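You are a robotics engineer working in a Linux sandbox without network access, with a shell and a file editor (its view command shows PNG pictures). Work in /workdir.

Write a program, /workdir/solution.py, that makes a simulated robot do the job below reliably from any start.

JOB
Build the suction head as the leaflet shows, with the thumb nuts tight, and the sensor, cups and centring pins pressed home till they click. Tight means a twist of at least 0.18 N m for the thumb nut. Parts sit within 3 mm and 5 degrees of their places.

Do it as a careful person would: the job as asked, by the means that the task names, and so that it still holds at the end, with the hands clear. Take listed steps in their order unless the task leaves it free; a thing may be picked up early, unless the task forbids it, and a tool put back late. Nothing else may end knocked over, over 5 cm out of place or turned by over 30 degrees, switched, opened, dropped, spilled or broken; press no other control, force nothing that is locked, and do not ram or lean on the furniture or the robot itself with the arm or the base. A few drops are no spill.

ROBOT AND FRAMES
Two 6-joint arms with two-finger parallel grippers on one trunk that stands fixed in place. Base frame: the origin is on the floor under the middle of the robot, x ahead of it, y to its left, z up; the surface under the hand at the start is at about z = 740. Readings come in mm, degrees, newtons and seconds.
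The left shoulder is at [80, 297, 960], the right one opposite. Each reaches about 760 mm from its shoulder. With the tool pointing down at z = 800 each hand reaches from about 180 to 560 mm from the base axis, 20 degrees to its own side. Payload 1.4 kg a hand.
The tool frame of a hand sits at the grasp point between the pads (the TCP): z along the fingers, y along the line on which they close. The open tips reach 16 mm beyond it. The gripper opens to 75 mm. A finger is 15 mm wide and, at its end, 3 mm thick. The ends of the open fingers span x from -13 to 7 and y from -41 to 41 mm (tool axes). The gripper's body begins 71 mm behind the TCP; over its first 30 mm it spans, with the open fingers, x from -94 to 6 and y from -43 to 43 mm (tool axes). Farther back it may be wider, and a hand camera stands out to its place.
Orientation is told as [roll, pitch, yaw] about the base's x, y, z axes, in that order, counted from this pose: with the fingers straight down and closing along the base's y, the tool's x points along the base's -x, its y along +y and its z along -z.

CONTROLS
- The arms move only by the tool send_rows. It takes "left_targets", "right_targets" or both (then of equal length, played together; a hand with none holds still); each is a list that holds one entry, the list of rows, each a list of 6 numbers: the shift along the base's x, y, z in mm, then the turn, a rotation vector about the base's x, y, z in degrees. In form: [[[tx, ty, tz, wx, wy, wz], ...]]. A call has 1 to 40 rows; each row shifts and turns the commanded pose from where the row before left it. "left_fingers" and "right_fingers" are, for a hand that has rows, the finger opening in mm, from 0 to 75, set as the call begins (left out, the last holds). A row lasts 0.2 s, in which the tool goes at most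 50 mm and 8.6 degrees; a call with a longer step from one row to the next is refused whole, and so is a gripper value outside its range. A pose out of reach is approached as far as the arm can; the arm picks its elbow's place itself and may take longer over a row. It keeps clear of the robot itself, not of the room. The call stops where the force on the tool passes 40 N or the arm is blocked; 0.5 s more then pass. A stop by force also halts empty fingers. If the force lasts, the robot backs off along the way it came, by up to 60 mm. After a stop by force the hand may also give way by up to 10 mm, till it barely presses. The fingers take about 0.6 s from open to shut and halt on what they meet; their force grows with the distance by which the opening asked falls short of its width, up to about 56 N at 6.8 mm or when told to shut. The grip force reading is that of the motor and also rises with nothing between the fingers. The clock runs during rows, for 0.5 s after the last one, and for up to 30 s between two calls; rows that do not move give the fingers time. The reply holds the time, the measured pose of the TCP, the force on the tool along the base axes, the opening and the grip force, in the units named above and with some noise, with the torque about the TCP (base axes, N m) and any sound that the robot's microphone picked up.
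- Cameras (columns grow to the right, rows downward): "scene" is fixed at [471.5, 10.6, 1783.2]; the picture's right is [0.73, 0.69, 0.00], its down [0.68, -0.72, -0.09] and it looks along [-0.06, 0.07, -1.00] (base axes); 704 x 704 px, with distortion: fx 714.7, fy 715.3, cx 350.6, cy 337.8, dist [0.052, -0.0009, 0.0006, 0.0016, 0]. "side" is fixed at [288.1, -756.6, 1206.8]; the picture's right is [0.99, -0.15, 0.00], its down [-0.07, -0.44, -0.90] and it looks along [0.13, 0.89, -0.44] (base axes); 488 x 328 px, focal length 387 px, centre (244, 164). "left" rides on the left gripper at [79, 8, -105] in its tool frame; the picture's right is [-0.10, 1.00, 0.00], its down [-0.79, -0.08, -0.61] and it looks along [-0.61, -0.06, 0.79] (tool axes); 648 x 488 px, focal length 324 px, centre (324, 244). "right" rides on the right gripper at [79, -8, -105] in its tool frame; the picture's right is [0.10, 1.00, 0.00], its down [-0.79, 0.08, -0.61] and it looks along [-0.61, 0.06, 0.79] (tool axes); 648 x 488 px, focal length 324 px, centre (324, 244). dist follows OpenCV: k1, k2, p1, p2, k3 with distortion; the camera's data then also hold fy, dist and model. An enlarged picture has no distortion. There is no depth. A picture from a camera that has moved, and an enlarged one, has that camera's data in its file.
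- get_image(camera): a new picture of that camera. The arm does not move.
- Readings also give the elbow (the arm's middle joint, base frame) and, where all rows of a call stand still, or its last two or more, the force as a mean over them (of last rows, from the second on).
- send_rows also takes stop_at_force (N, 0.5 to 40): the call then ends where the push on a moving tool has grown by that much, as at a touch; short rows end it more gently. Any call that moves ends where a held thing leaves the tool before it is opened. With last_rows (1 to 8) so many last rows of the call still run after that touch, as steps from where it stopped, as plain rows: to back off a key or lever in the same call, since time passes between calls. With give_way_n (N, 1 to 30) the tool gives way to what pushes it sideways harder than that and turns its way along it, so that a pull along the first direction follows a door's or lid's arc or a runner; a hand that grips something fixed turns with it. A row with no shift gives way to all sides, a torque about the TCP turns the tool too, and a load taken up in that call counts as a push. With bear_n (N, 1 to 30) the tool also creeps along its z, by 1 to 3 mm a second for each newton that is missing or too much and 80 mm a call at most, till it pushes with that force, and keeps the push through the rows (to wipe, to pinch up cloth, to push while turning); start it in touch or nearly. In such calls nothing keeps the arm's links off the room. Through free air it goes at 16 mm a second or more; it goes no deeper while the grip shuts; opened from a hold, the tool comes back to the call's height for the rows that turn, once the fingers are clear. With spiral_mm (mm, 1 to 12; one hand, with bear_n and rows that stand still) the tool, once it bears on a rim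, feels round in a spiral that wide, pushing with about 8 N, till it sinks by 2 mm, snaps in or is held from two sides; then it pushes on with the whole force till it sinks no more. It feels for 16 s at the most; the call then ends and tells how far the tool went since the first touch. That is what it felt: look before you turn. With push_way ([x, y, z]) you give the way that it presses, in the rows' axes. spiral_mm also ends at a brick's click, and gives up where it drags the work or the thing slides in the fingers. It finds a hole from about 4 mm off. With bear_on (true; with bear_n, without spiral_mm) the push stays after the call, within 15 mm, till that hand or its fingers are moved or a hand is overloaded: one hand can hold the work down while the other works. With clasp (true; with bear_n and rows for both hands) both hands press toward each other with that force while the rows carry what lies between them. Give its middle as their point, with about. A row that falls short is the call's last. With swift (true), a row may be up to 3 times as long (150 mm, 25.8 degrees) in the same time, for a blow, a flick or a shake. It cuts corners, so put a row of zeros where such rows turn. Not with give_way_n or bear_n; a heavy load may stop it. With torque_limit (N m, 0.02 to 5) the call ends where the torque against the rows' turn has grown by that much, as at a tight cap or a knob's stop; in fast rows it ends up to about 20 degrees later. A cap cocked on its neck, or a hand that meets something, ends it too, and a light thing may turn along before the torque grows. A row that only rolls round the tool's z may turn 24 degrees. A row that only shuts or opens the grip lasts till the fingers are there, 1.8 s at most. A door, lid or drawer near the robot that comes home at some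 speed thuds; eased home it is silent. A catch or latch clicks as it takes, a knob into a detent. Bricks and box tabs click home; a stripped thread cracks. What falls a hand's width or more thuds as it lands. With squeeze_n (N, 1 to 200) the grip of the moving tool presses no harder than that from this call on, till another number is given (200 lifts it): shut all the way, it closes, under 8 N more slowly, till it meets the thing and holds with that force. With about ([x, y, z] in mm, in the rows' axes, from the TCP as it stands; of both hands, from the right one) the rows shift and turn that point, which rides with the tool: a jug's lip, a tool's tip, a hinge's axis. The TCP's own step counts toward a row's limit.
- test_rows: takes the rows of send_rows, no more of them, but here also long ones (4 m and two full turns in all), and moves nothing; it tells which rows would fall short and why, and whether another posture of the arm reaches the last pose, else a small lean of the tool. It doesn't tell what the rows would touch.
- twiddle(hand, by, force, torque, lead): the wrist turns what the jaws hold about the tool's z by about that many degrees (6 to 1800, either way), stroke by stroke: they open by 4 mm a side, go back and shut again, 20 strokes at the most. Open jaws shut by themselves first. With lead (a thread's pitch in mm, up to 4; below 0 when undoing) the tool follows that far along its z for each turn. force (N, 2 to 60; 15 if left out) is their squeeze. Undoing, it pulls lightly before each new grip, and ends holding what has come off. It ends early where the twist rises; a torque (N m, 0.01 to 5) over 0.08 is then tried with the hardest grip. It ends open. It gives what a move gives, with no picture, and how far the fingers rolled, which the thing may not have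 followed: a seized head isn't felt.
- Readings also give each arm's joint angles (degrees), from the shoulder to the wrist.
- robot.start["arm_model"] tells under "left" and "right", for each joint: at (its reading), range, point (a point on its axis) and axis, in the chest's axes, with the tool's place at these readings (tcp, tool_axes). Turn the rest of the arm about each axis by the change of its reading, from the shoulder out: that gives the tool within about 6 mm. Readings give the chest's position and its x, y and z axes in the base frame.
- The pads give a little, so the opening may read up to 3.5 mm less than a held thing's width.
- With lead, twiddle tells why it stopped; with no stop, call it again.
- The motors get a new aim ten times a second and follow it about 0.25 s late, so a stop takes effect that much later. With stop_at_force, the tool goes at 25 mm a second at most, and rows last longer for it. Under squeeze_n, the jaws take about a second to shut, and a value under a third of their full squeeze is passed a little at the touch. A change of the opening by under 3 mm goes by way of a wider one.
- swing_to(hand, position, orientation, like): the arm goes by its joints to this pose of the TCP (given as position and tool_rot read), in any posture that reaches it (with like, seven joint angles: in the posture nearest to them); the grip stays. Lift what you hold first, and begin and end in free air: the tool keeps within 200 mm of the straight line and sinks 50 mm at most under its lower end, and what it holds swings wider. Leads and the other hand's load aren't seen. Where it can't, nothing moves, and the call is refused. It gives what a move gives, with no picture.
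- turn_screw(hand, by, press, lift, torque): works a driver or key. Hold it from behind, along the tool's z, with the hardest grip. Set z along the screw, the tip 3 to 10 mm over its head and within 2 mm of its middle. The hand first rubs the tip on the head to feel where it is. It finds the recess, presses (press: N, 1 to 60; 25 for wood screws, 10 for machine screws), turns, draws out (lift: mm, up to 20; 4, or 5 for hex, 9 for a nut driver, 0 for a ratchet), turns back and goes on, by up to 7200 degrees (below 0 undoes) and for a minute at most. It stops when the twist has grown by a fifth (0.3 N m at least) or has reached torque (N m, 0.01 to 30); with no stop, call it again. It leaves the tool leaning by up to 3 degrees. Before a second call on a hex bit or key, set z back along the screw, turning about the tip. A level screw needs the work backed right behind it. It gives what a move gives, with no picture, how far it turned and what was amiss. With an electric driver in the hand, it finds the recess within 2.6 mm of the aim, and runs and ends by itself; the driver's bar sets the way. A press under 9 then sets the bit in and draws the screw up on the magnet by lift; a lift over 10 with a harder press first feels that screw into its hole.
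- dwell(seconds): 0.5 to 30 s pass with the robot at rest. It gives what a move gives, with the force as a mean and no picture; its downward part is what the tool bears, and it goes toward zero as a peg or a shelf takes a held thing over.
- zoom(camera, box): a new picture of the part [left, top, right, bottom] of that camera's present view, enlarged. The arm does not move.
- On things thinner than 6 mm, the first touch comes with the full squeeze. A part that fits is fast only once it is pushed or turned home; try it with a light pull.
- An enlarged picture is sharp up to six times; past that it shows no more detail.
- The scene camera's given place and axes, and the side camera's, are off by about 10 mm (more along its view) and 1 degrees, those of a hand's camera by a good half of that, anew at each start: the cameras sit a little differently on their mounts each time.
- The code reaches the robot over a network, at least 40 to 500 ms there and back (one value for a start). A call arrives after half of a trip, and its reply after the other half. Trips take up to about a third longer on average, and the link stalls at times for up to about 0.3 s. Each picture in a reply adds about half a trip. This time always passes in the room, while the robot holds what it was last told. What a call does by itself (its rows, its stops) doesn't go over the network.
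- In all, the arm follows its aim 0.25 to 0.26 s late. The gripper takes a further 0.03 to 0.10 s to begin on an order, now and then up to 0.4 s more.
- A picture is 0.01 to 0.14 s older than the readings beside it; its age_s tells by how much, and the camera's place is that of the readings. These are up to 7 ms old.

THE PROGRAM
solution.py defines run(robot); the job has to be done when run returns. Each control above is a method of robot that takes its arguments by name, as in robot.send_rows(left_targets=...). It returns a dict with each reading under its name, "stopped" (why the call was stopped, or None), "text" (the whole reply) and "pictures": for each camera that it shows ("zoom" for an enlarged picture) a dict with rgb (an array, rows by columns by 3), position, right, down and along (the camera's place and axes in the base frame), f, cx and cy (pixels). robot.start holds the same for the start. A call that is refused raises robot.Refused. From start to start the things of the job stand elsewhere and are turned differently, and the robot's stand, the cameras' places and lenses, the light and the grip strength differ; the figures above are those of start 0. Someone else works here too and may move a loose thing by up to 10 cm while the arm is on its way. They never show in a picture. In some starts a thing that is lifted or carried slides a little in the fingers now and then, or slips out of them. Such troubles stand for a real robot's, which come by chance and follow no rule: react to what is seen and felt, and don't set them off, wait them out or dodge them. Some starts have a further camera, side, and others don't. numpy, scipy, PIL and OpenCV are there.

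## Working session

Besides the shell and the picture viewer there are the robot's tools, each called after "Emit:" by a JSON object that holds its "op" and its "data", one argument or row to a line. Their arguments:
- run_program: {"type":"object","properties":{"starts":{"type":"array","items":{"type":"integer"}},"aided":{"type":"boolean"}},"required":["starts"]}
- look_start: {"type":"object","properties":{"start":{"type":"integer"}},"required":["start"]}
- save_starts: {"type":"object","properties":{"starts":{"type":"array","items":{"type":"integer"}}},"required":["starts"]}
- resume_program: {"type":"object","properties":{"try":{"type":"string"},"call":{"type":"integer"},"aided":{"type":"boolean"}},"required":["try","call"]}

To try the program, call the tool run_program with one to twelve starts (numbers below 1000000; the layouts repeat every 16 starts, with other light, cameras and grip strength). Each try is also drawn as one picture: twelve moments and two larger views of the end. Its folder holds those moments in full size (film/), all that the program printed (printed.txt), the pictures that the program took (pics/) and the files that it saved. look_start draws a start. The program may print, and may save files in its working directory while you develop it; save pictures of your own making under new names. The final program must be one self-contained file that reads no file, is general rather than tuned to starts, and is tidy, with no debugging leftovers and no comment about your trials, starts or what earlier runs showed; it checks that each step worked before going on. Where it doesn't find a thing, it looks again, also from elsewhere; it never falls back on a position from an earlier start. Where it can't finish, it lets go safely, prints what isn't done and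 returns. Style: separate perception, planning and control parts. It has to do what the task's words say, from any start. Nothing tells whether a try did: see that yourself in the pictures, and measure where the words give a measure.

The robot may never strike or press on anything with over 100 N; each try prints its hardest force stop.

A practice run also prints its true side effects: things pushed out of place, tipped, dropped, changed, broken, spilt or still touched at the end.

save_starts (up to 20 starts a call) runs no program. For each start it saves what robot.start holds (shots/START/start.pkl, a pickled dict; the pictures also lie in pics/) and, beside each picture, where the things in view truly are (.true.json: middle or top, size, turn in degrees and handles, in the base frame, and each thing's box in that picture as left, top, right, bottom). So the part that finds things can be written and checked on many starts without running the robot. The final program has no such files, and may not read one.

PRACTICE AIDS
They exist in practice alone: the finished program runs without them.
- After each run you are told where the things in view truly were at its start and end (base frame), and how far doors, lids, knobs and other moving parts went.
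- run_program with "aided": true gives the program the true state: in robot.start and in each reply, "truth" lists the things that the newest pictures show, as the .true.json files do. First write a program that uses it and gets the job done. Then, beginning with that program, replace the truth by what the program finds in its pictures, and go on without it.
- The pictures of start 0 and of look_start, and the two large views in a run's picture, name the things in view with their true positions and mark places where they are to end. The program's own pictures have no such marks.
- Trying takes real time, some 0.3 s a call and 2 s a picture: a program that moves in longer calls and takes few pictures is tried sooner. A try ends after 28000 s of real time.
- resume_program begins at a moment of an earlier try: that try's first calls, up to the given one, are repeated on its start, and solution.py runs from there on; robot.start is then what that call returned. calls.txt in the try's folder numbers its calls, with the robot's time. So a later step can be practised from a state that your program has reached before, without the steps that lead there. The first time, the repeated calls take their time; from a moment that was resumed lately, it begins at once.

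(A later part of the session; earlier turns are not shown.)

```bash
cd /workdir && cat src/p_job.py && grep -n "# DEV" src/*.py | wc -l && awk 'length>120 && !/# DEV/ {print FILENAME":"FNR": "$0}' src/*.py
```

```text
# ======================================================================================
# The job
# ======================================================================================

class Job:
    """Fills the seats one after the other, and takes stock anew after any trouble."""

    LOOK_HEIGHT, PATIENCE = 55.0, 30

    def __init__(self, robot):
        self.robot, self.world = robot, World(Body(robot))
        self.planner, self.survey = Planner(self.world), Survey(self.world)
        self.arms = {hand: Arm(self.planner, hand) for hand in HANDS}
        self.mishaps = (Trouble, robot.Refused, ArithmeticError, LookupError, ValueError, cv2.error)
        self.calibrated, self.frame_stale, self.things_stale = set(), True, True
        self.steps, self.audited = [], True
        self.route, self.legs_in_hand = None, 0

    def open_seats(self):
        """The seats that are not done, of the earliest step that has any."""
        return next(filter(None, ([seat for seat in seats if not seat.done] for seats in self.steps)), [])

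    def holder(self):
        """The arm that holds a part, if any."""
        return next((arm for arm in self.arms.values() if self.world.load(arm.hand)), None)

    # ---- Getting ready ----

    def park(self, arm):
        """Takes an arm out of the way; a loaded one stays over the table."""
        q = ASIDE if self.world.load(arm.hand) else PARKED
        if np.abs(arm.q - q).max() > 4:
            if self.world.ground is None:
                arm.follow(np.linspace(arm.q, q, 40)[1:])
            else:
                arm.travel(q)

    def use(self, hand):
        """Gives an arm, with the other one out of its way."""
        self.park(self.arms[other_hand(hand)])
        return self.arms[hand]

    def take_stock(self):
        """Surveys the table with the arms out of the way. A loaded arm hides too much for more than the frame."""
        for arm in self.arms.values():
            self.park(arm)
        view = self.survey.overview()
        if not self.survey.find_frame(view):
            raise Astray("the frame does not show")
        self.frame_stale = False
        if not self.holder():
            self.survey.find_loose_things(view)
            self.things_stale = False
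        survey_overlay(self, view)  # DEV
        return view

    def calibrate(self, arm):
        """Looks at the frame from three sides."""
        seen, mounted = 0, False
        for askew, height in ((0, 190), (-55, 175), (55, 175), (25, 230), (-25, 230)):
            tool = self.planner.viewpoint(arm.hand, self.world.pose(self.world.frame)[:3, 3], height,
                                          askew * arm.links.mirror)
            if tool is not None and seen < 3:
                arm.travel(arm.joints(tool), WIDE_OPEN)
                arm.eye.look()
                mounted = mounted or arm.eye.learn_mount()
                seen += mounted and arm.eye.learn_from_frame()
                overlay(arm.eye, [self.world.frame], 'cal')  # DEV
        if seen < 2:
            raise Astray("the %s camera does not find the frame" % arm.hand)
        self.calibrated.add(arm.hand)

    def get_ready(self):
        if self.frame_stale or self.things_stale and not self.holder():
            self.take_stock()
        for hand in HANDS:
            if hand not in self.calibrated:
                self.calibrate(self.use(hand))

    def look_closely(self, kinds):
        """Sees from near by how the loose parts of these kinds lie."""
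        for part in [part for kind in kinds for part in self.world.loose(kind)]:
            middle = apply(part.local, part.kind.shape.middle)
            arm = self.use(hand_for(middle))
            tool = self.planner.viewpoint(arm.hand, middle, 70)
            if tool is not None:
                arm.travel(arm.joints(tool), WIDE_OPEN)
                arm.eye.look(middle, part.kind.shape.radius + 16)
                if not arm.eye.find(part):
                    self.world.missed(part)
                    self.world.things.remove(part)

    def search(self, kinds):
        """Looks over the table with the hand cameras, if parts of these kinds are missing, till one turns up."""
        known = len(self.world.things)
        missing = [kind for kind in kinds if self.world.missing(kind)]
        for hand, (x, y) in itertools.product(HANDS, ((280, 380), (480, 340), (480, 90), (280, 110))):
            tool = self.planner.viewpoint(hand, np.array([x, -self.arms[hand].links.mirror * y, TABLE]), 170)
            if missing and tool is not None and len(self.world.things) == known:
                arm = self.use(hand)
                arm.travel(arm.joints(tool), WIDE_OPEN)
                self.survey.find_from_hand(arm.eye, missing)

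    # ---- Picking up and putting down ----

    def fetch(self, seats):
        """Takes up a part for one of these seats."""
        self.route, leg = next_route(self.planner, seats)
        for look_again in (self.look_closely, self.search):
            if self.route is None:
                look_again({seat.kind for seat in seats})
                self.route, leg = next_route(self.planner, seats)
        if self.route is None:
            raise Astray("no %s can be taken" % seats[0].kind.name)
        print('ROUTE', self.route.part.kind.name, self.route.part.local[:3, 3], self.route.seat.local[:3, 3], leg.hand, round(leg.cost, 1), self.world.body.readings['time_s'])  # DEV
        self.take(leg)

    def take(self, leg):
        """Looks at a loose part from near by, picks it up and lifts it."""
        part, seat = self.route.part, self.route.seat
        for _ in range(4):
            arm, planned = self.use(leg.hand), leg
            arm.travel(self.planner.above(arm.hand, arm.joints(leg.tool), self.LOOK_HEIGHT), leg.opening)
            arm.eye.look(apply(part.local, part.kind.shape.middle), part.kind.shape.radius + 16)
            found = arm.eye.is_hidden(part) and arm.eye.learn_from_frame() or arm.eye.find(part)
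            overlay(arm.eye, [part], 'find')  # DEV
            if not found:
                self.planner.avoid(arm.hand, leg.tool)
                self.world.missed(part)
                raise Astray("the %s is not where it was" % part.kind.name)
            leg = Route(self.planner, part, seat).first_leg((leg.hand, leg.tool))
            if not leg.hand:
                raise Trouble("there is no way to take the %s" % part.kind.name)
            change = step_between(planned.tool, leg.tool)
            print('  take', leg.hand, round(leg.cost, 1), change, 'slant', leg.slant, 'open', leg.opening)  # DEV
            if leg.hand == planned.hand and np.linalg.norm(change[3:]) < 35 and np.linalg.norm(change[:3]) < 30:
                break
        else:
            raise Astray("the %s does not show clearly" % part.kind.name)
        if np.linalg.norm(change) > 8:
            arm.move(self.planner.above(arm.hand, arm.joints(leg.tool), self.LOOK_HEIGHT), 30, opening=leg.opening)
        self.close_on(arm, part, leg)
        self.legs_in_hand = 0
        try:
            arm.rise(30, 12 if part.kind in HOLDERS else 20)
        except Blocked:
            arm.release(leg.opening)
            raise
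        if leg.action == "snatch":
            self.lay_down(arm)

    def close_on(self, arm, part, leg):
        """Brings the open fingers round a part and shuts them."""
        arm.move(arm.joints(leg.tool), 15, opening=leg.opening)
        if abs(arm.tool[2, 3] - leg.tool[2, 3]) > 2:
            arm.dip(9 * Z, arm.tool[2, 3] - leg.tool[2, 3])
        arm.trim(9 * Z[None], apply(leg.tool, [9 * Z]), leg.tool[:3, 2], 2.2, 1)
        reached = inverse(arm.tool)
        width = arm.grip()
        print('  grip', width, step_between(leg.tool, inverse(reached)), step_between(inverse(reached), arm.tool))  # DEV
        if not (8 if leg.action == "snatch" else leg.width - 4) < width < leg.width + 3:
            self.planner.avoid(arm.hand, leg.tool)
            arm.release(max(leg.opening, width + 6))
            if width < 3:
                self.world.missed(part)
            raise Astray("the fingers did not get the %s" % part.kind.name)
        meant = reached @ leg.tool @ slanted(-leg.slant)
        between = apply(meant, 9 * Z)
        squared = np.r_[-between[1] * Y, turn_vector(turn_between(meant[:3, 1], Y))]
        part.local, part.carrier = nudged(reached @ self.world.pose(part), squared, between), arm.hand
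        part.doubt = spread_of([1.0, 0.4, 1.0], [1, 3, 1]) * (1 + abs(leg.slant) / 6)
        arm.held_width = width

    def set_down(self, arm, leg):
        part = self.world.load(arm.hand)
        arm.travel(self.planner.above(arm.hand, arm.joints(leg.tool), 25))
        arm.move(arm.joints(shifted(leg.tool, -2.5 * Z)), 8, free=False)
        arm.set_aim(arm.q)
        self.world.hand_over(part, "table")
        arm.release(leg.opening)
        arm.rise(40)

    def lay_down(self, arm):
        """Gets rid of a part that the hand can't go on with."""
        leg = lay_down_leg(self.planner, arm.hand, arm.held_width + 1.5)
        if not leg.action:
            raise Trouble("there is no room to put the part down")
        self.things_stale = True
        self.set_down(arm, leg)

    def hand_over(self, giver, leg):
        """Holds the part out, and takes it with the other hand."""
        part, then = self.route.part, leg.then
        taker, take = self.arms[then.hand], inverse(part.local) @ then.tool
        giver.travel(giver.joints(leg.tool))
        taker.travel(taker.joints(self.world.pose(part) @ take @ pose(-70 * Z)), then.opening)
        away = taker.q
        try:
            for back in (70, 35):
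                taker.move(taker.joints(self.world.pose(part) @ take @ pose(-back * Z)))
                taker.eye.look(apply(self.world.pose(part), part.kind.shape.middle), part.kind.shape.radius + 20)
                seen = taker.eye.sight(part, spread_of(back / 15, 2))
                overlay(taker.eye, [part], 'hand')  # DEV
                if not seen:
                    raise Trouble("the %s does not show in the other hand" % part.kind.name)
            then.tool = self.world.pose(part) @ take
            self.close_on(taker, part, then)
        except Trouble:
            self.planner.avoid(giver.hand, leg.tool)
            taker.move(away)
            raise
        giver.release(leg.opening)
        giver.move(giver.joints(giver.tool @ pose(-50 * Z)))
        self.park(giver)

    def carry_on(self, arm):
        """Does the next leg for the part in hand."""
        self.legs_in_hand += 1
        leg = Route(self.planner, self.route.part, self.route.seat).next_leg(arm.hand, arm.held_width + 1.5)
        print(' LEG', leg.action, round(leg.cost, 1), self.world.body.readings['time_s'])  # DEV
        if not leg.action or self.legs_in_hand > 5:
            self.lay_down(arm)
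        else:
            {"seat": self.seat, "set down": self.set_down, "hand over": self.hand_over}[leg.action](arm, leg)

    # ---- Seating ----

    def seat(self, arm, leg):
        """Sets the held part on its seat, unless it has slid too far in the fingers."""
        part, seat = self.route.part, self.route.seat
        fitting = (Threading if part.kind is NUT else Fitting)(arm, seat, part)
        if fitting.approach(leg.tool):
            seat.fast, seat.pushes = False, 0
            self.mount(fitting, leg.opening, [fitting.enter, fitting.push_home])

    def mount(self, fitting, opening, steps):
        """Does these steps, lets go and looks. A part that may be on its mate is let go even after trouble."""
        arm = fitting.arm
        arm.sounds = ""
        try:
            for step in steps:
                step()
        except self.mishaps:
            say('  trouble at the seat', repr(sys.exc_info()[1])[:90])  # DEV
            if not fitting.engaged():
                raise
        fitting.let_go(opening)
        heard = len(arm.sounds)
        arm.rise(35)
        fitting.seat.fast &= "pop" not in arm.sounds[heard:]
        self.check(arm, fitting.seat)

    def measure(self, arm, seat, near=True):
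        """Gives how high the part on a seat sits. If it isn't there at all, the seat is free again."""
        height = inspect(arm, seat) if near else None
        for askew in (0, 45, -45)[near:]:
            top = apply(self.world.pose(seat.base) @ seat.local, seat.kind.height * Z)
            tool = self.planner.viewpoint(arm.hand, top, 70, askew) if height is None else None
            if tool is not None:
                arm.travel(arm.joints(tool), WIDE_OPEN)
                height = inspect(arm, seat)
        if height is None:
            self.world.things.remove(seat.part)
            seat.part, seat.done = None, False
            raise Astray("the %s is not on its seat" % seat.kind.name)
        return height

    def check(self, arm, seat):
        """Sees whether the part on a seat is home."""
        height, self.audited = self.measure(arm, seat), False
        held = seat.fast or not seat.snap and seat.kind is not NUT
        seat.done = held and height < (3.5 if seat.fast else 1.8 if seat.pushes < 2 else 2.6)
        print('SEAT', seat.kind.name, round(height, 1), seat.done, arm.sounds, round(arm.body.readings['time_s']))  # DEV

    def audit(self):
        """Sees from above whether all that was mounted is still there, and from near by where it does not show."""
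        view = self.take_stock()
        for seat in [seat for seats in self.steps for seat in seats if self.survey.doubts(view, seat.part)]:
            arm = self.use(hand_for(self.world.pose(seat.part)[:3, 3]))
            say('  doubt', seat.kind.name, self.robot.n)  # DEV
            if self.measure(arm, seat, near=False) > 4:
                seat.done = seat.fast = False
        self.audited = True

    def push_again(self, seat):
        """Takes hold of a part that may not be home yet, and pushes it there."""
        part, leg = seat.part, regrip_leg(self.planner, seat.part)
        if not leg.hand:
            raise Astray("the %s can't be reached on its seat" % part.kind.name)
        arm = self.use(leg.hand)
        arm.travel(self.planner.above(arm.hand, arm.joints(leg.tool), 35), leg.opening)
        self.check(arm, seat)
        if not seat.done:
            self.route, self.legs_in_hand = Route(self.planner, part, seat), 0
            self.close_on(arm, part, regrip_leg(self.planner, part, (leg.hand, leg.tool), [leg.hand]))
            seat.part, fitting = None, Fitting(arm, seat, part)
            self.mount(fitting, leg.opening, [fitting.on_mate, fitting.push_home])

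    def screw_down(self, seat):
        """Runs down and tightens the nut on a seat, with the hand that can turn it best."""
        drop = max(seat.part.local[2, 3] - seat.local[2, 3], 0)
        plans = {hand: self.planner.stroke(hand, seat.part, drop) for hand in HANDS}
        hand = min(HANDS, key=lambda each: plans[each][0])
        cost, first, degrees = plans[hand]
        print('SCREW', hand, round(cost, 2), degrees, round(angle(first[:3, 2], -Z)))  # DEV
        if not np.isfinite(cost):
            raise Astray("the thumb nut can't be reached on its stud")
        arm = self.use(hand)
        screwing = Screwing(arm, seat, first, degrees)
        arm.travel(self.planner.above(hand, arm.joints(first), 30), Screwing.OPENING)
        self.check(arm, seat)
        if not seat.done:
            screwing.run()
            seat.fast = True
            arm.rise(30)
            self.check(arm, seat)

    # ---- The whole ----

    def advance(self):
        """Does the next thing toward filling the open seats."""
        self.get_ready()
        seats = self.open_seats()
        begun = next((seat for seat in seats if seat.part), None)
        if self.holder():
            self.carry_on(self.use(self.holder().hand))
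        elif begun:
            (self.screw_down if begun.kind is NUT else self.push_again)(begun)
        elif seats:
            self.fetch(seats)
        else:
            self.audit()

    def recover(self, trouble):
        """Frees the hands after trouble, and notes what has to be looked at anew."""
        if isinstance(trouble, (Astray, Blocked, Lost)):
            self.frame_stale = self.things_stale = True
        for arm in self.arms.values():
            load = self.world.load(arm.hand)
            if load and not arm.held_width:
                self.world.things.remove(load)
            if arm.shut and not arm.held_width:
                arm.relax()
                arm.release(arm.opening + 14)
            if isinstance(trouble, Blocked) and np.abs(arm.q - PARKED).max() > 4:
                arm.rise(30)

    def complete_steps(self):
        """Works till all seats of the steps so far are done and were seen so. Tells whether that worked."""
        fruitless, most, trouble = 0, 0, None
        while fruitless < self.PATIENCE and (self.open_seats() or not self.audited):
            try:
                if trouble:
                    self.recover(trouble)
                checkpoint(self)  # DEV
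                self.advance()
                trouble = None
            except self.mishaps as mishap:
                report(self, mishap)  # DEV
                trouble = mishap
            done = sum(seat.done for seats in self.steps for seat in seats)
            fruitless, most = (0, done) if done > most else (fruitless + 1, most)
        if trouble:
            print("Giving up:", trouble)
        return fruitless < self.PATIENCE

    def withdraw(self):
        """Puts down what is still held, and takes both hands clear."""
        for _ in range(3):
            try:
                self.recover(None)
                if self.holder():
                    self.lay_down(self.use(self.holder().hand))
                for arm in self.arms.values():
                    self.park(arm)
                return
            except self.mishaps as mishap:
                print("While withdrawing:", mishap)

    def run(self):
        for arm in self.arms.values():
            arm.relax()
        for seats in leaflet_steps(self.world.frame):
            self.steps.append(seats)
            if not self.complete_steps():
                undone = ", ".join(seat.kind.name for seat in self.open_seats()) or "the last look"
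                print("Not done: %s, and all later steps of the leaflet." % undone)
                break
        else:
            print("The suction head is built.")
        self.withdraw()


def run(robot):
    Job(robot).run()
44
src/i_survey.py:245:         found = fit([view], shape, T, spread_of(0.5, 0.5), [Placed(world.assembly([part]), back @ world.pose(world.frame))],
src/k_plan.py:225:         tools = np.array([nudged(self.world.carrier_pose(hand), np.r_[0, 0, 0, -degrees * Z], axis) for degrees in angles])
src/l_route.py:182:             costs += np.abs(wrap(np.degrees(np.arctan2(*(R @ part.local[:3, 0]).T[1::-1])) - heading(spot[:, 0]), 180)) / 15
src/l_route.py:236:         route, leg = easiest_route(planner, parts[j], [seat for seat in seats[i:] + seats[:i] if seat.kind is parts[j].kind])
```

```bash
cd /workdir && tail -n 60 runs/026_start148/log.txt | cut -c1-200; echo ======; grep -n -B14 -A8 "fell short" runs/026_start145/log.txt | cut -c1-200 | head -70
```

```text
   go [ -6. -14.  20.  10.  -5. 191.] [-20.  81. -71.  36.  -1. -41.] [0.3 0.3 0.1]
   go [ 12. -15.  22.  21.   4. 239.] [ 15.  81. -71.  36.  27. -41.] [-0.4 -0.4  0. ]
   go [ -5. -16.  29.  18.  -5. 279.] [-20.  81. -71.  36. -21. -41.] [ 0.1  0.2 -0.2]
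 tighten [0.35, 0.36, 0.39] 9.2 
X new (67, -100) (58, -100) 0.39198935025733656
   go [ -1.  43. -28.  11. -14.   3.] [ 15.  81. -71.  36. -46. -41.] [ 0.1 -0.5 -1.5]
   go [ -1. -13.  14. -23.  18. -32.] [ 15. -78.  42. -21.  28.  47.] [0.4 0.4 0.1]
   go [ -0.  17. -25.  30. -12.  43.] [-20.  76. -67.  35. -44. -42.] [ 0.  -0.4  0.1]
   go [ 6. -2.  4.  3. -3. 79.] [ -3.  76. -67.   1.  28. -42.] [-0.1 -0.6 -0. ]
   go [ -4.   9. -10.  20. -10.  96.] [-20.  76. -67.  35.  28. -42.] [ 0.2 -0.3 -0.1]
   go [ 11.  -5.  15.   6. -10. 119.] [ 15.  76. -67.  35.  28. -42.] [-0.8 -0.9 -0.2]
   go [ -8.  26. -30.  43. -19.  87.] [-20.  76. -67.  35.  28. -42.] [ 0.  -0.3 -0.2]
   go [  8.  -3.  18.   3. -18. 142.] [ 15.  76. -67. -21.  28. -42.] [-0.7 -1.1 -0.4]
   go [  7.   6.   2.  23. -23. 139.] [ 15.  76. -67.  35.  28. -42.] [-0.9 -1.1 -0.2]
   go [  2.   2.   7.  26. -24. 172.] [ 15.  76. -67.  35.  28. -42.] [-0.9 -1.  -0.1]
   go [ -1.  18. -17.  52. -28. 177.] [ 15.  76. -67.  32.  28. -42.] [-0.9 -1.  -0. ]
   go [ -8.  20. -16.  52. -42. 208.] [ 15.  76. -67. -21.  28. -42.] [-0.8 -1.2 -0.1]
   go [ -8.  -7.  31.  12. -36. 259.] [ 15.  76. -67. -21.  28. -42.] [-1.1 -1.1 -0.4]
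   go [-13.  29. -23.  76. -37. 270.] [ 15.  76. -67.  35.  28. -42.] [-1.2 -0.9 -0.3]
   go [-20.   9.  10.  43. -45. 313.] [ 15.  76. -67. -21.  28. -42.] [-1.1 -1.  -0.4]
X cal [(9, 88, 0.07), (12, 86, 0.1), (15, 83, 0.05), (18, 81, 0.11), (21, 78, 0.14), (24, 75, 0.12), (27, 73, 0.16), (30, 70, 0.24), (33, 67, 0.22), (36, 65, 0.32), (39, 63, 0.4), (42, 61, 0.4), (45, 
   go [-18.   3.  -6.  16.  -1.  -9.] [-20. -78. -67.  35.   8. -20.] [0.3 1.1 0.2]
  frame 0.71 1463 tool [ 0.4  0.1  0.7 -0.2  0.4 -0. ] place [-0.9 -1.2 -0.1]
  sight thumb nut 0.8 273 [-0.1  0.4  0.5 -0.6 -0.7 -0. ] along 0.8 sd [0.2 0.3 0.7 0.4 0.4 0.5]
  pic 790 done
  inspect True [[-0.13, 0.37, 1.56]] tilt 0.9
SEAT thumb nut 1.6 True  1731
CK 790
ROUTE thumb nut [231.3 472.8 739.8] [-100.    55.    74.7] left 0.3 1731.1
   go [ 18.  14.  37. -25.  -2.  16.] [-18.  76.  42. -21. -45. -42.] [-1.  -2.1 -1.7]
  find thumb nut 0.83 266 [(1.08, 0)] was 1 off [0.4 0.1 0.4]
  learnt [-0.1 -0.  -0.1 -0.   0.   0. ] rest 748.5 748.4
  pic 794 find
  take left 0.3 [ 0.6  0.6  0.4 -0.9  1.1 -6.4] slant 0 open 39.0
   go [-11.  -5. -20.  53.   5.  16.] [-15.  74.  14. -21. -44. -44.] [-0.8  0.   0.9]
  grip 24.8 [-0.9  0.1  0.7 -0.2  0.2  0.3] [ 0.3  0.4 -0.3  0.2 -0.3 -0.2]
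  #797 send_rows t=1747.2 stopped in row 6 (left hand): the held thing left the tool; the commanded pose is now the measured one
TROUBLE 798 Lost('the part has left the fingers')
CK 800
   go [ 16. -40.  27.  -7.  12.  26.] [-20. -78. -66.  33.  28.  47.] [ 0.3 -1.1  0.5]
  scene frame 0.65
SURVEY 811 23 [410.2 156.4 740. ] [(1.18, 'suction cup'), (1.19, 'pin tray')]
ROUTE thumb nut [230.3 461.2 753. ] [-100.    55.    74.7] left 7.9 1754.7
   go [  1.  47. -31.  50. -26.  -4.] [ 15.  75.  38. -27.  26. -46.] [-0.6 -1.  -0.6]
  find thumb nut 0.81 342 [(0.81, 89), (0.61, 91)] was 92 off [-2.3 -0.3  0.3]
  learnt [ 0.3  0.1 -0.1  0.  -0.  -0. ] rest 752.9 752.7
  pic 815 find
  take left 7.9 [ 1.3 -2.1 -1.2  0.   0.   0. ] slant 0 open 32.0
   go [-29.  14.   2.  13. -13.   0.] [ 15.  75.  42. -33.  29.  47.] [-1.7  0.2 -0.4]
  grip 16.8 [-1.8  0.3 -0.5 -0.2  0.2  0.3] [-0.9 -0.5 -1.   0.1 -0.  -0. ]
   go [  7. -20. -42.  20.   4.  13.] [  4. -78. -70.  33.  20.  25.] [2.6 0.8 1.6]
  #819 send_rows t=1802.5 stopped in row 7 (left hand): the held thing left the tool; the commanded pose is now the measured one
TROUBLE 820 Lost('the part has left the fingers')
CK 822
TROUBLE 822 Trouble('time')
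Giving up: time
Not done: thumb nut, and all later steps of the leaflet.
   go [ 15. -59.  49. -50. -10.   5.] [-22. -76. -65.  31. -45.  47.] [ 0.9 -0.4  0.2]
cpu 428 calls 824
END 11 of 20, t 1810.3 troubles 5
======
775-  sight thumb nut 0.86 276 [ 0.   0.  -0.1 -0.  -0.   0. ] along -0.2 sd [0.4 0.1 0.7 1.1 0.2 2. ]
776-  pic 683 seat
777-  misses [[-2.01, -2.28, 20.48]] tilt 0.3
778-   trim [ 2.  -3.1] [  0.   0.   0.   0. 107. 290.] [ 16.  -4.  15.   2. 122. 301.]
779-   trim [ 0.2 -0.9] [ 0.  0.  0.  0. 19. 97.] [  6.  -5.   9.  -4.  24. 100.]
780-  dipped 0.31 [[-0.68, -0.18, -1.19]]
781-   go [ 5.  7.  8.  9. 24. 32.] [-28.  75. -56.   0. -36. -25.] [-0.5  0.5 -0.8]
782-  pushed [[-0.49, 0.81, -7.7]]
783-   go [ 11.  21. -77. 133.  36. -43.] [ 34.  75. -56.  40.  35. -25.] [-2.1  0.6  1.7]
784-  turned 180 [[-1.96, -1.34, -8.73]] 
785-   go [-10.  41.  45. -46.  14.  -9.] [-28. -87. -56.  40. -36. -25.] [-0.5  1.4 -5.2]
786-  pulled 1.9  [-4.8, -0.3, -5.7]
787-   go [   6.   44. -107. -222.   -1.  -14.] [-11. -87. -56.  40.   7.  -5.] [12.6 -3.6  0.6]
788-  resync [   6.   44. -107. -222.   -1.  -14.]
789:TROUBLE 693 Blocked('the arm fell short')
790-   go [   3.  -31.   42. -355.   -1.    3.] [  1. -87. -56.  40.   4.  -4.] [13.  -3.5  1.2]
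791-  resync [   3.  -31.   42. -355.   -1.    3.]
792:TROUBLE 695 Blocked('the arm fell short')
793-   go [   1.  -10.  -67. -425.   -0.   -1.] [ -6. -87. -56.  40.   0.  -6.] [19.1 -4.8  6.8]
794-  resync [   1.  -10.  -67. -425.   -0.   -1.]
795:TROUBLE 697 Blocked('the arm fell short')
796-   go [ 17.  15. -55.  28.   2.   3.] [  7. -87. -56.  40.   4.   3.] [-0.  -1.5  1.3]
797-CK 698
798-   go [-11. -22. -11. -17.   9. -11.] [-28. -88.  47. -38.  35.  25.] [-0.5  1.3  1.3]
799-  scene frame 0.78
800-SURVEY 709 23 [460.3  29.6 740. ] [(1.07, 'sensor tray'), (1.08, 'pin tray')]
801-SCREW left 0.25 210 0
802-   go [ 11. -15.  50. -61. -12. -16.] [ 34.  75. -50. -36. -36.  25.] [-0.2 -1.2 -0.9]
803-  frame 0.7 642 tool [ 0.1  0.4  0.3  0.1 -0.   0. ] place [ 1.5 -2.1 -0.3]
```

```bash
cd /workdir && grep -n -A22 "^class Seat" src/*.py | cut -d- -f3- | head -40; grep -n -A28 "^def leaflet_steps" src/*.py | cut -d- -f3-; sed -n 240,248p src/i_survey.py; sed -n 220,228p src/k_plan.py; sed -n 178,184p src/l_route.py; sed -n 230,240p src/l_route.py; cat src/a_head.py; grep -n "# DEV" src/*.py | cut -c1-130
```

```text
src/k_plan.py:5:class Seat:
    """The place of one part on the frame or on a rail.

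    mouth is the height at which the part's underside meets its mate, and points are where on that
    underside it does so. A part with a snap is pressed till it clicks; then it is fast, as is a
    nut that is tight. pushes counts how often the part that is on the seat was pushed home, and
    failures how often one did not find the mouth.
    """

    def __init__(self, kind, base, place, mouth, points=((0, 0, 0),), snap=False):
        self.kind, self.base, self.snap = kind, base, snap
        self.local, self.depth, self.points = pose(place), mouth - place[2], np.array(points, float)
        self.part, self.fast, self.pushes, self.failures, self.done = None, False, 0, 0, False


def leaflet_steps(frame):
    """The seats in the leaflet's order; those of one step may be filled in any order."""
    rail_foot = PLATE_TOP + 45
    rails = [Seat(RAIL, frame, (0, 55 * s, rail_foot), STUD_TOP, [(-100, 0, 0), (100, 0, 0)]) for s in SIDES]
    yield [Seat(BLOCK, frame, (*BLOCK_PLACE, PLATE_TOP), DOWEL_TOP, [(-19, 0, 0), (19, 0, 0)]),
           Seat(SENSOR, frame, (*COLLAR, PLATE_TOP), SOCKET_TOP, snap=True)]
    yield [Seat(SLEEVE, frame, (*place, PLATE_TOP), STUD_TOP) for place in STUDS]
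    yield rails
src/k_plan.py:20:def leaflet_steps(frame):
    """The seats in the leaflet's order; those of one step may be filled in any order."""
    rail_foot = PLATE_TOP + 45
    rails = [Seat(RAIL, frame, (0, 55 * s, rail_foot), STUD_TOP, [(-100, 0, 0), (100, 0, 0)]) for s in SIDES]
    yield [Seat(BLOCK, frame, (*BLOCK_PLACE, PLATE_TOP), DOWEL_TOP, [(-19, 0, 0), (19, 0, 0)]),
           Seat(SENSOR, frame, (*COLLAR, PLATE_TOP), SOCKET_TOP, snap=True)]
    yield [Seat(SLEEVE, frame, (*place, PLATE_TOP), STUD_TOP) for place in STUDS]
    yield rails
    yield [Seat(NUT, frame, (*place, rail_foot + BAR_TOP), STUD_TOP) for place in STUDS]
    yield [Seat(CUP, rail.part, (x, 0, BARB_FOOT + 0.3), BARB_TOP, snap=True) for rail in rails for x in BARBS]
    yield [Seat(PIN, frame, (*place, PLATE_TOP), SOCKET_TOP, snap=True) for place in BUSHINGS]


def alike(kind, T, near):
    """Of the poses in which a part looks as at T, the one that is turned least from another pose."""
    axes = [0, 2] if kind.period else [2]
    T = max(T @ kind.turns(360), key=lambda each: (each[:3, axes] * near[:3, axes]).sum())
    return T if kind.period else pose(T[:3, 3], turn_between(near[:3, 2], T[:3, 2]) @ near[:3, :3])


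def leaning(yaw, lean):
    """The tool's rotation when it faces that way and its fingers lean forward by so much."""
    return turn(yaw * Z) @ turn(-lean * Y) @ TOOL_DOWN


def slanted(degrees):
    """The turn of a tool about the middle of its pads that lifts one finger."""
    return nudged(np.eye(4), np.r_[0, 0, 0, degrees * X], 9 * Z)


    def doubts(self, view, part):
        """Whether a part on the frame should show in an overview, and does not."""
        world, back, shape = self.world, inverse(self.camera), part.kind.shape
        T = back @ world.pose(part)
        found = fit([view], shape, T, spread_of(0.5, 0.5), [Placed(world.assembly([part]), back @ world.pose(world.frame))],
                    3, rounds=1)
        return found.support < 0.5 and found.count > 0.6 * len(visible_edges(view, shape, T)[0])

        return Option(tools, costs, openings)

    def room_to_turn(self, hand, axis, nut):
        """How far a hand that holds a nut can turn clockwise about an upright axis."""
        angles = np.arange(0, 211, 5)
        tools = np.array([nudged(self.world.carrier_pose(hand), np.r_[0, 0, 0, -degrees * Z], axis) for degrees in angles])
        costs = self.weigh(hand, tools[None], np.array([25.0]), Terrain(self.world, [nut]), 15)[0][0]
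        return angles[max(np.argmin(np.r_[costs < max(3, costs[0] + 1), False]) - 1, 0)]

    for spot in free_spots(world, terrain, part.kind):
        tools = poses(spot[:3, 3] + np.outer(heights + 1, Z) - R @ middle, R)
        costs, openings = (each[0] for each in planner.weigh(hand, tools[None], np.array([width]), terrain))
        if part.kind.period:
            costs += np.abs(wrap(np.degrees(np.arctan2(*(R @ part.local[:3, 0]).T[1::-1])) - heading(spot[:, 0]), 180)) / 15
        best = np.argmin(costs + 0.2 * heights)
        legs.append(Leg(costs[best] + 0.2 * heights[best], "set down", hand, tools[best], openings[best], width))
    for i, j in zip(*linear_sum_assignment(costs)):
        if costs[i, j] < 999:
            now = min(planner.at_part(hand, parts[j], Terrain(world, [parts[j]])).costs.min() for hand in HANDS)
            hindrance = min(now, 99) - min(taking[j].min(), 99)
            turns.append((hindrance if hindrance > 0.4 else 0, -costs[i, j], i, j))
    for _, _, i, j in sorted(turns):
        route, leg = easiest_route(planner, parts[j], [seat for seat in seats[i:] + seats[:i] if seat.kind is parts[j].kind])
        if leg.hand:
            return route, leg
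    return None, None
"""Builds the suction head of the leaflet with two arms.

The parts of this file, in order: geometry, the shapes of the things, perception, the model of
the arms, planning, control, and the job itself. Lengths are in mm and angles in degrees.
Poses are 4 x 4 matrices.
"""
import contextlib
import functools
import itertools
import math

import cv2
import numpy as np
from scipy.optimize import linear_sum_assignment
from scipy.spatial import ConvexHull
from scipy.spatial.transform import Rotation

src/h_eyes.py:83:        print('  mount', round(found.support, 2), step_between(T, found.T))  # DEV
src/h_eyes.py:100:            print('  frame moved?', round(found.support, 2), round(other.support, 2))  # DEV
src/h_eyes.py:106:        before = world.carrier_pose(self.hand)  # DEV
src/h_eyes.py:110:        print('  frame', round(found.support, 2), found.count, 'tool', step_between(before, world.carrier_pose(s
src/h_eyes.py:123:        before = thing.local  # DEV
src/h_eyes.py:130:        print('  sight', thing.kind.name, round(found.support, 2), found.count, step_between(before, thing.local
src/h_eyes.py:167:            print('  not found', kind.name, [(round(w, 2), round(f.support, 2)) for w, f in finalists])  # DEV
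src/h_eyes.py:169:        print('  find', kind.name, round(found.support, 2), found.count, [(round(t[0], 2), round(angle((camera @
src/h_eyes.py:170:        self.last = worth, found.support, [round(t[0], 2) for t in finalists]  # DEV
src/h_eyes.py:206:        before = self.world.carrier_pose(self.hand)  # DEV
src/h_eyes.py:209:        print('  learnt', step_between(before, self.world.carrier_pose(self.hand)), 'rest', apply(self.camera(),
src/i_survey.py:143:                    world.things[-1].score = score  # DEV
src/i_survey.py:231:        print('  scene frame', round(best.support, 2))  # DEV
src/m_control.py:128:        print('   go', ((self.q - last) * 100).round(), (lead * 100).round(), step_between(self.links.pose(la
src/m_control.py:130:            print('  resync', ((self.q - last) * 100).round())  # DEV
src/m_control.py:229:            print('   trim', miss.round(2), (need * 100).round(), ((self.q - q) * 100).round())  # DEV
src/n_skills.py:51:        overlay(eye, [self.part, world.frame, base], 'seat')  # DEV
src/n_skills.py:54:        print('  misses', self.misses().round(2).tolist(), 'tilt', round(angle(self.world.pose(self.part)[:3, 2
src/n_skills.py:74:        print('  dipped', round(off, 2), (self.misses() - mouth * Z).round(2).tolist())  # DEV
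src/n_skills.py:86:        print('  pushed', (self.misses() - mouth * Z).round(2).tolist())  # DEV
src/n_skills.py:89:            print('  wiggled', (self.misses() - mouth * Z).round(2).tolist())  # DEV
src/n_skills.py:130:            print('  slid', self.misses().round(1).tolist(), self.arm.sounds)  # DEV
src/n_skills.py:135:                    print('  wiggled', self.misses().round(1).tolist())  # DEV
src/n_skills.py:150:                print('  pressed', force, self.misses().round(1).tolist(), self.arm.body.readings[self.arm.han
src/n_skills.py:156:        print('  pulled', round(self.height() - low, 2), self.arm.sounds, self.arm.body.readings[self.arm.hand
src/n_skills.py:195:    overlay(arm.eye, [part, world.frame], 'done')  # DEV
src/n_skills.py:197:    print('  inspect', seen, heights.round(2).tolist(), 'tilt', round(angle(part.local[:3, 2], home[:3, 2]), 1
src/o_nuts.py:27:        print('  turned', degrees, (self.misses() - self.seat.depth * Z).round(2).tolist(), arm.sounds)  # DEV
src/o_nuts.py:90:        print(' stroke', round(degrees), ran, ((self.arm.aim - self.arm.q) * 10).round(), round(self.height(), 2)
src/o_nuts.py:111:        print(' tighten', np.round(twists, 2).tolist(), round(self.turned(), 1), self.arm.sounds)  # DEV
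src/p_job.py:54:        survey_overlay(self, view)  # DEV
src/p_job.py:68:                overlay(arm.eye, [self.world.frame], 'cal')  # DEV
src/p_job.py:115:        print('ROUTE', self.route.part.kind.name, self.route.part.local[:3, 3], self.route.seat.local[:3, 3], leg
src/p_job.py:126:            overlay(arm.eye, [part], 'find')  # DEV
src/p_job.py:135:            print('  take', leg.hand, round(leg.cost, 1), change, 'slant', leg.slant, 'open', leg.opening)  # DEV
src/p_job.py:160:        print('  grip', width, step_between(leg.tool, inverse(reached)), step_between(inverse(reached), arm.tool)
src/p_job.py:203:                overlay(taker.eye, [part], 'hand')  # DEV
src/p_job.py:220:        print(' LEG', leg.action, round(leg.cost, 1), self.world.body.readings['time_s'])  # DEV
src/p_job.py:244:            say('  trouble at the seat', repr(sys.exc_info()[1])[:90])  # DEV
src/p_job.py:273:        print('SEAT', seat.kind.name, round(height, 1), seat.done, arm.sounds, round(arm.body.readings['time_s'])
src/p_job.py:280:            say('  doubt', seat.kind.name, self.robot.n)  # DEV
src/p_job.py:305:        print('SCREW', hand, round(cost, 2), degrees, round(angle(first[:3, 2], -Z)))  # DEV
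src/p_job.py:355:                checkpoint(self)  # DEV
src/p_job.py:359:                report(self, mishap)  # DEV
```

```bash
cd /workdir && cat src/n_skills.py; grep -n -A16 "def release\|def rise\|def ease\|def relax" src/m_control.py | cut -d- -f2-
```

```text
# ======================================================================================
# Control: setting a held part on its seat
# ======================================================================================

class Astray(Trouble):
    """Something is not where it was seen."""


class Fitting:
    """The work of one arm at one seat, with the part in its fingers."""

    HOVER, GAP = 14.0, 5.0
    SLIP = spread_of([2.0, 0.5, 2.0], [2, 6, 2])
    CREEP = spread_of([0.15, 0.1, 0.15], 0.3)

    def __init__(self, arm, seat, part):
        self.arm, self.world, self.seat, self.part = arm, arm.world, seat, part

    def home(self):
        """The pose that the part is to have."""
        return alike(self.part.kind, self.world.pose(self.seat.base) @ self.seat.local, self.world.pose(self.part))

    def joints_at(self, height):
        """The joints with which the part is so high over its seat."""
        return self.arm.joints(shifted(self.home(), height * Z) @ inverse(self.part.local))

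    def tip(self):
        """The middle of the points at which the part meets its mate, in the tool frame."""
        return apply(self.part.local, self.seat.points.mean(0))

    def misses(self):
        """How far each of those points is from its place."""
        return apply(self.world.pose(self.part), self.seat.points) - apply(self.home(), self.seat.points)

    def aside(self):
        return np.linalg.norm(self.misses()[:, :2], axis=1).max()

    def height(self):
        return self.misses()[:, 2].max()

    def look(self, slack):
        """Finds the mate and the held part in one picture."""
        eye, world, base = self.arm.eye, self.world, self.seat.base
        eye.look(apply(self.arm.tool, self.tip()) + 6 * Z, 32 + np.ptp(self.seat.points) / 2)
        if not eye.learn_from_frame():
            raise Astray("the frame is not where it was")
        if base is not world.frame and not eye.sight(base, spread_of([0.4, 0.4, 0.1], 0.1)):
            raise Astray("the %s is not where it was" % base.kind.name)
        pivots = [nudged(self.part.local, np.r_[0, 0, 0, degrees * Y], 6 * Z) for degrees in range(-48, 49, 8)]
        seen = eye.sight(self.part, slack) or eye.sight(self.part, 9 * self.SLIP, pivots)
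        overlay(eye, [self.part, world.frame, base], 'seat')  # DEV
        if not seen:
            raise Trouble("the %s does not show in the fingers" % self.part.kind.name)
        print('  misses', self.misses().round(2).tolist(), 'tilt', round(angle(self.world.pose(self.part)[:3, 2], self.home()[:3, 2]), 1))  # DEV

    def approach(self, tool):
        """Brings the part over its seat. Tells whether it still sits in the fingers as it did."""
        self.arm.travel(self.arm.joints(shifted(tool, (self.seat.depth + self.HOVER) * Z)))
        before = max(self.part.local @ self.part.kind.turns(360), key=lambda T: self.arm.tool[2] @ T[:, 2])
        self.part.local = before
        self.look(self.SLIP)
        slip = step_between(before, self.part.local, 6 * Z)
        return np.linalg.norm(slip[:3]) < 6 and angle(before[:3, 2], self.part.local[:3, 2]) < 7

    def aim_at_mouth(self, offset):
        """Aims the part at the mouth of its mate from just above, and dips it in."""
        arm, mouth = self.arm, self.seat.depth
        clear = self.misses()[:, 2].min() - mouth
        if not self.GAP - 2 < clear < self.GAP + 4:
            arm.dip(self.tip(), clear - self.GAP - 0.5)
        goals = apply(self.home(), self.seat.points) + (mouth - 0.3) * Z + offset * (1, 1, 0)
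        off = arm.trim(apply(self.part.local, self.seat.points), goals, unit(arm.levers(self.tip())[:3, 1]), 0.55, 6)
        arm.dip(self.tip(), self.height() - mouth + 2.5)
        print('  dipped', round(off, 2), (self.misses() - mouth * Z).round(2).tolist())  # DEV

    def on_mate(self):
        """Looks whether the part is past the mouth of its mate, though it may have slid in the fingers."""
        self.world.calibration.frame_disturbed(0.4, 0.2)
        self.look(self.SLIP / 4)
        return self.clicked() or self.height() < self.seat.depth - 3.5 and self.aside() < 3.5

    def takes(self):
        """Pushes the part on from the mouth. Tells whether it goes."""
        mouth = self.seat.depth
        self.arm.move(self.joints_at(mouth - 7), 5, free=False)
        print('  pushed', (self.misses() - mouth * Z).round(2).tolist())  # DEV
        if self.height() > mouth - 4:
            self.wiggle(1.5, 1.0)
            print('  wiggled', (self.misses() - mouth * Z).round(2).tolist())  # DEV
        elif len(self.seat.points) == 1 and self.aside() < 3:
            return True
        if self.on_mate():
            return True
        if abs(self.height() - mouth) < 3.5 and self.aside() < 4:
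            highest = self.seat.points[self.misses()[:, 2].argmax()]
            self.world.touches(self.part, highest, self.home()[2, 3] + mouth - 0.3)
        return False

    def enter(self):
        """Gets the part's underside past the mouth of its mate. If it misses, it aims a little aside."""
        arm, hover = self.arm, self.seat.depth + self.GAP + 2
        toward = unit((arm.eye.camera()[:3, 3] - self.home()[:3, 3]) * (1, 1, 0)) * (1 + 0.6 * self.seat.failures)
        for offset in (0 * Z, 0 * Z, toward, -toward, 0.7 * np.cross(toward, Z), 0.7 * np.cross(Z, toward)):
            arm.move(self.joints_at(hover), 8)
            self.look(self.CREEP)
            self.aim_at_mouth(offset)
            if self.takes():
                return
            arm.ease()
            arm.rise(max(hover - self.misses()[:, 2].min(), 2), 8)
            arm.relax()
        arm.planner.avoid(arm.hand, arm.tool)
        self.seat.failures = (self.seat.failures + 1) % 3
        raise Trouble("the %s does not go onto its seat" % self.part.kind.name)

    def wiggle(self, force, sideways):
        """Bears on the part while pushing it to and fro in several directions."""
        arm, twist = self.arm, 0.1 * sideways * np.ptp(self.seat.points) / 200
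        pushes = [(side * sideways * turn(yaw * Z) @ X - force * Z, side * sense * twist * Z)
                  for yaw, sense in ((0, 1), (90, -1), (45, -1), (135, 1)) for side in (1, 1, -1, -1)]
        arm.set_aim(*[arm.bearing(self.tip(), *push) for push in pushes], arm.bearing(self.tip(), -force * Z))

    def slide_home(self):
        """Lowers the part along its mate as far as it goes easily, in short steps while it may catch."""
        catches = 0
        while self.height() > 1.0 and catches < (1 if self.seat.snap else 5) and not self.clicked():
            before = self.height()
            goal = max(before - (8 if before > self.seat.depth - 22 or catches else 45), -2.5)
            self.arm.move(self.joints_at(goal), 12, free=False)
            print('  slid', self.misses().round(1).tolist(), self.arm.sounds)  # DEV
            if self.height() > max(1.0, before - 0.45 * (before - goal)):
                catches += 1
                if not self.seat.snap:
                    self.wiggle(0.6 + 0.4 * catches, 1.0 + 0.3 * catches)
                    print('  wiggled', self.misses().round(1).tolist())  # DEV
                    if catches in (2, 4) and not self.on_mate() and self.height() > 1.0:
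                        self.arm.ease()
                        self.arm.rise(self.seat.depth + self.GAP - self.misses()[:, 2].min(), 10)
                        raise Trouble("the %s sits askew" % self.part.kind.name)

    def clicked(self):
        """Whether the part was heard to snap in, and not to pop out again."""
        return self.seat.snap and max(map(self.arm.sounds.rfind, ("snap", "click"))) > self.arm.sounds.rfind("pop")

    def press(self):
        """Presses the part down till it clicks."""
        for force in (6, 11, 17, 24):
            if not self.clicked() and self.aside() < 5:
                self.arm.set_aim(self.arm.bearing(self.tip(), -force * Z, q=self.joints_at(max(self.height() - 5, 0))))
                print('  pressed', force, self.misses().round(1).tolist(), self.arm.body.readings[self.arm.hand + '_wrist_force'], self.arm.sounds)  # DEV

    def holds(self):
        """Tries the part with a light pull."""
        low = self.height()
        self.arm.move(self.joints_at(low + 7), 5, free=False)
        print('  pulled', round(self.height() - low, 2), self.arm.sounds, self.arm.body.readings[self.arm.hand + '_wrist_force'])  # DEV
        return self.height() < low + 3.5

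    def push_home(self):
        """Takes the part all the way down. One that should click and does not may be fast already."""
        self.seat.pushes += 1
        self.slide_home()
        if self.seat.snap:
            self.press()
            self.seat.fast = self.clicked() or self.height() < 2 and self.holds()
            if not self.seat.fast:
                self.slide_home()
                self.press()
                self.seat.fast = self.clicked()

    def engaged(self):
        """Whether the part may be on its mate."""
        return self.clicked() or (self.height() < self.seat.depth + (-2.5 if self.arm.held_width else 30)
                                  and self.aside() < 8)

    def let_go(self, opening):
        """Leaves the part where it is."""
        self.arm.set_aim(self.arm.q)
        self.world.hand_over(self.part, "frame")
        self.seat.part = self.part
        self.world.calibration.frame_disturbed(1.0, 0.5)
        self.arm.release(opening)


def inspect(arm, seat):
    """Looks for the part on a seat from where the arm is. Gives how high it sits; None if it isn't there."""
    world, kind, part = arm.world, seat.kind, seat.part
    home = alike(kind, seat.base.local @ seat.local, part.local)
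    height = float(np.clip(part.local[2, 3] - home[2, 3], 0, seat.depth))
    arm.eye.look(apply(world.pose(world.frame) @ home, kind.shape.middle) + height * Z, kind.shape.radius + 15)
    if not arm.eye.learn_from_frame([part]):
        raise Astray("the frame is not where it was")
    part.local, part.doubt = shifted(home, height * Z), spread_of([0.5, 0.5, 1.5 + height / 2], [1.5, 1.5, 0.5])
    seen = arm.eye.sight(part, 0 * part.doubt, [shifted(home, up * Z) for up in np.arange(0, seat.depth, 4)])
    overlay(arm.eye, [part, world.frame], 'done')  # DEV
    heights = apply(part.local, kind.shape.middle + seat.points) - apply(home, kind.shape.middle + seat.points)
    print('  inspect', seen, heights.round(2).tolist(), 'tilt', round(angle(part.local[:3, 2], home[:3, 2]), 1))  # DEV
    return heights[:, 2].max() if seen else None
90:    def release(self, opening):
        self.shut, self.held_width = False, None
        self.send([STILL], opening)

    def rows_to(self, aims, pace):
        """Rows that lead the aim through these joint sets, at most `pace` mm a row."""
        marks = np.vstack([self.aim, aims])
        T = self.links.pose(marks)
        steps = np.array([step_between(a, b) for a, b in zip(T, T[1:])])
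        lengths = np.maximum(np.linalg.norm(steps[:, :3], axis=1) / pace,
                             np.linalg.norm(steps[:, 3:], axis=1) / (pace / 5.5))
        along = np.r_[0, np.cumsum(lengths + 1e-9)]
        count = int(along[-1]) + 1
        weights = np.r_[0.5, np.ones(count - 1), 0.5, 0.2] if count > 1 else np.array([0.7, 0.3])
        at = np.r_[0, np.cumsum(weights)] / weights.sum() * along[-1]
        T = self.links.pose(np.array([np.interp(at, along, column) for column in marks.T]).T)
        return [step_between(a, b) for a, b in zip(T, T[1:])]
-
155:    def rise(self, height, pace=20.0):
        self.move(self.planner.above(self.hand, self.q, height), pace)

    def set_aim(self, *aims):
        """Gives the joints these aims one after the other, with a row each if they are near."""
        marks, aims = [self.aim], self.links.within_range(aims)
        for aim in aims:
            marks += list(np.linspace(marks[-1], aim, int(np.abs(aim - marks[-1]).max() / 2.5) + 2)[1:])
        T = self.links.pose(np.array(marks))
        return self.play([step_between(a, b) for a, b in zip(T, T[1:])] + [STILL], aims[-1], free=False)

166:    def relax(self):
        """Sets the aim to where the arm is. That ends any push, and any error that rows have piled up."""
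        q, readings = self.q, self.body.readings
        with contextlib.suppress(self.body.robot.Refused):
            self.act("swing_to", hand=self.hand, position=readings[self.hand + "_position"],
                     orientation=readings[self.hand + "_tool_rot"])
            self.aim = q

    def levers(self, point, q=None):
        """How far a point of the tool moves, and the tool turns, for a degree of each joint."""
        q = self.q if q is None else q
        tools = self.calibration.tool(self.hand, q[..., None, :] + np.vstack([np.zeros(6), np.eye(6) / 100]))
        places = tools[..., :3, :3] @ point + tools[..., :3, 3]
        spins = tools[..., 1:, :3, :3] @ tools[..., :1, :3, :3].swapaxes(-1, -2)
        steps = [places[..., 1:, :] - places[..., :1, :], np.degrees(spins[..., (2, 0, 1), (1, 2, 0)])]
        return 100 * np.concatenate(steps, -1).swapaxes(-1, -2)

-
200:    def ease(self):
        """Stops pushing."""
        self.set_aim(self.neutral(self.q))

    def trim(self, points, goals, way, tolerance, tries):
        """Puts points of the tool on parallel lines. Gives how far off they stay.

        Each try moves those joints with which it is likely to end nearest, after a run-up.
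        """
        across, bias = np.linalg.svd(way[None])[2][1:], np.zeros(6)
        for attempt in range(tries + 1):
            q, miss = self.q, ((goals - apply(self.tool, points)) @ across.T).ravel()
            worst = np.linalg.norm(miss.reshape(-1, 2), axis=1).max()
            if worst < tolerance * (1 + 0.15 * attempt) or attempt == tries:
                return worst
            levers, plans = np.vstack([across @ self.levers(point)[:3] for point in points]), []
            for base, *wrist in list(itertools.product((0, 1), repeat=4))[1:]:
```

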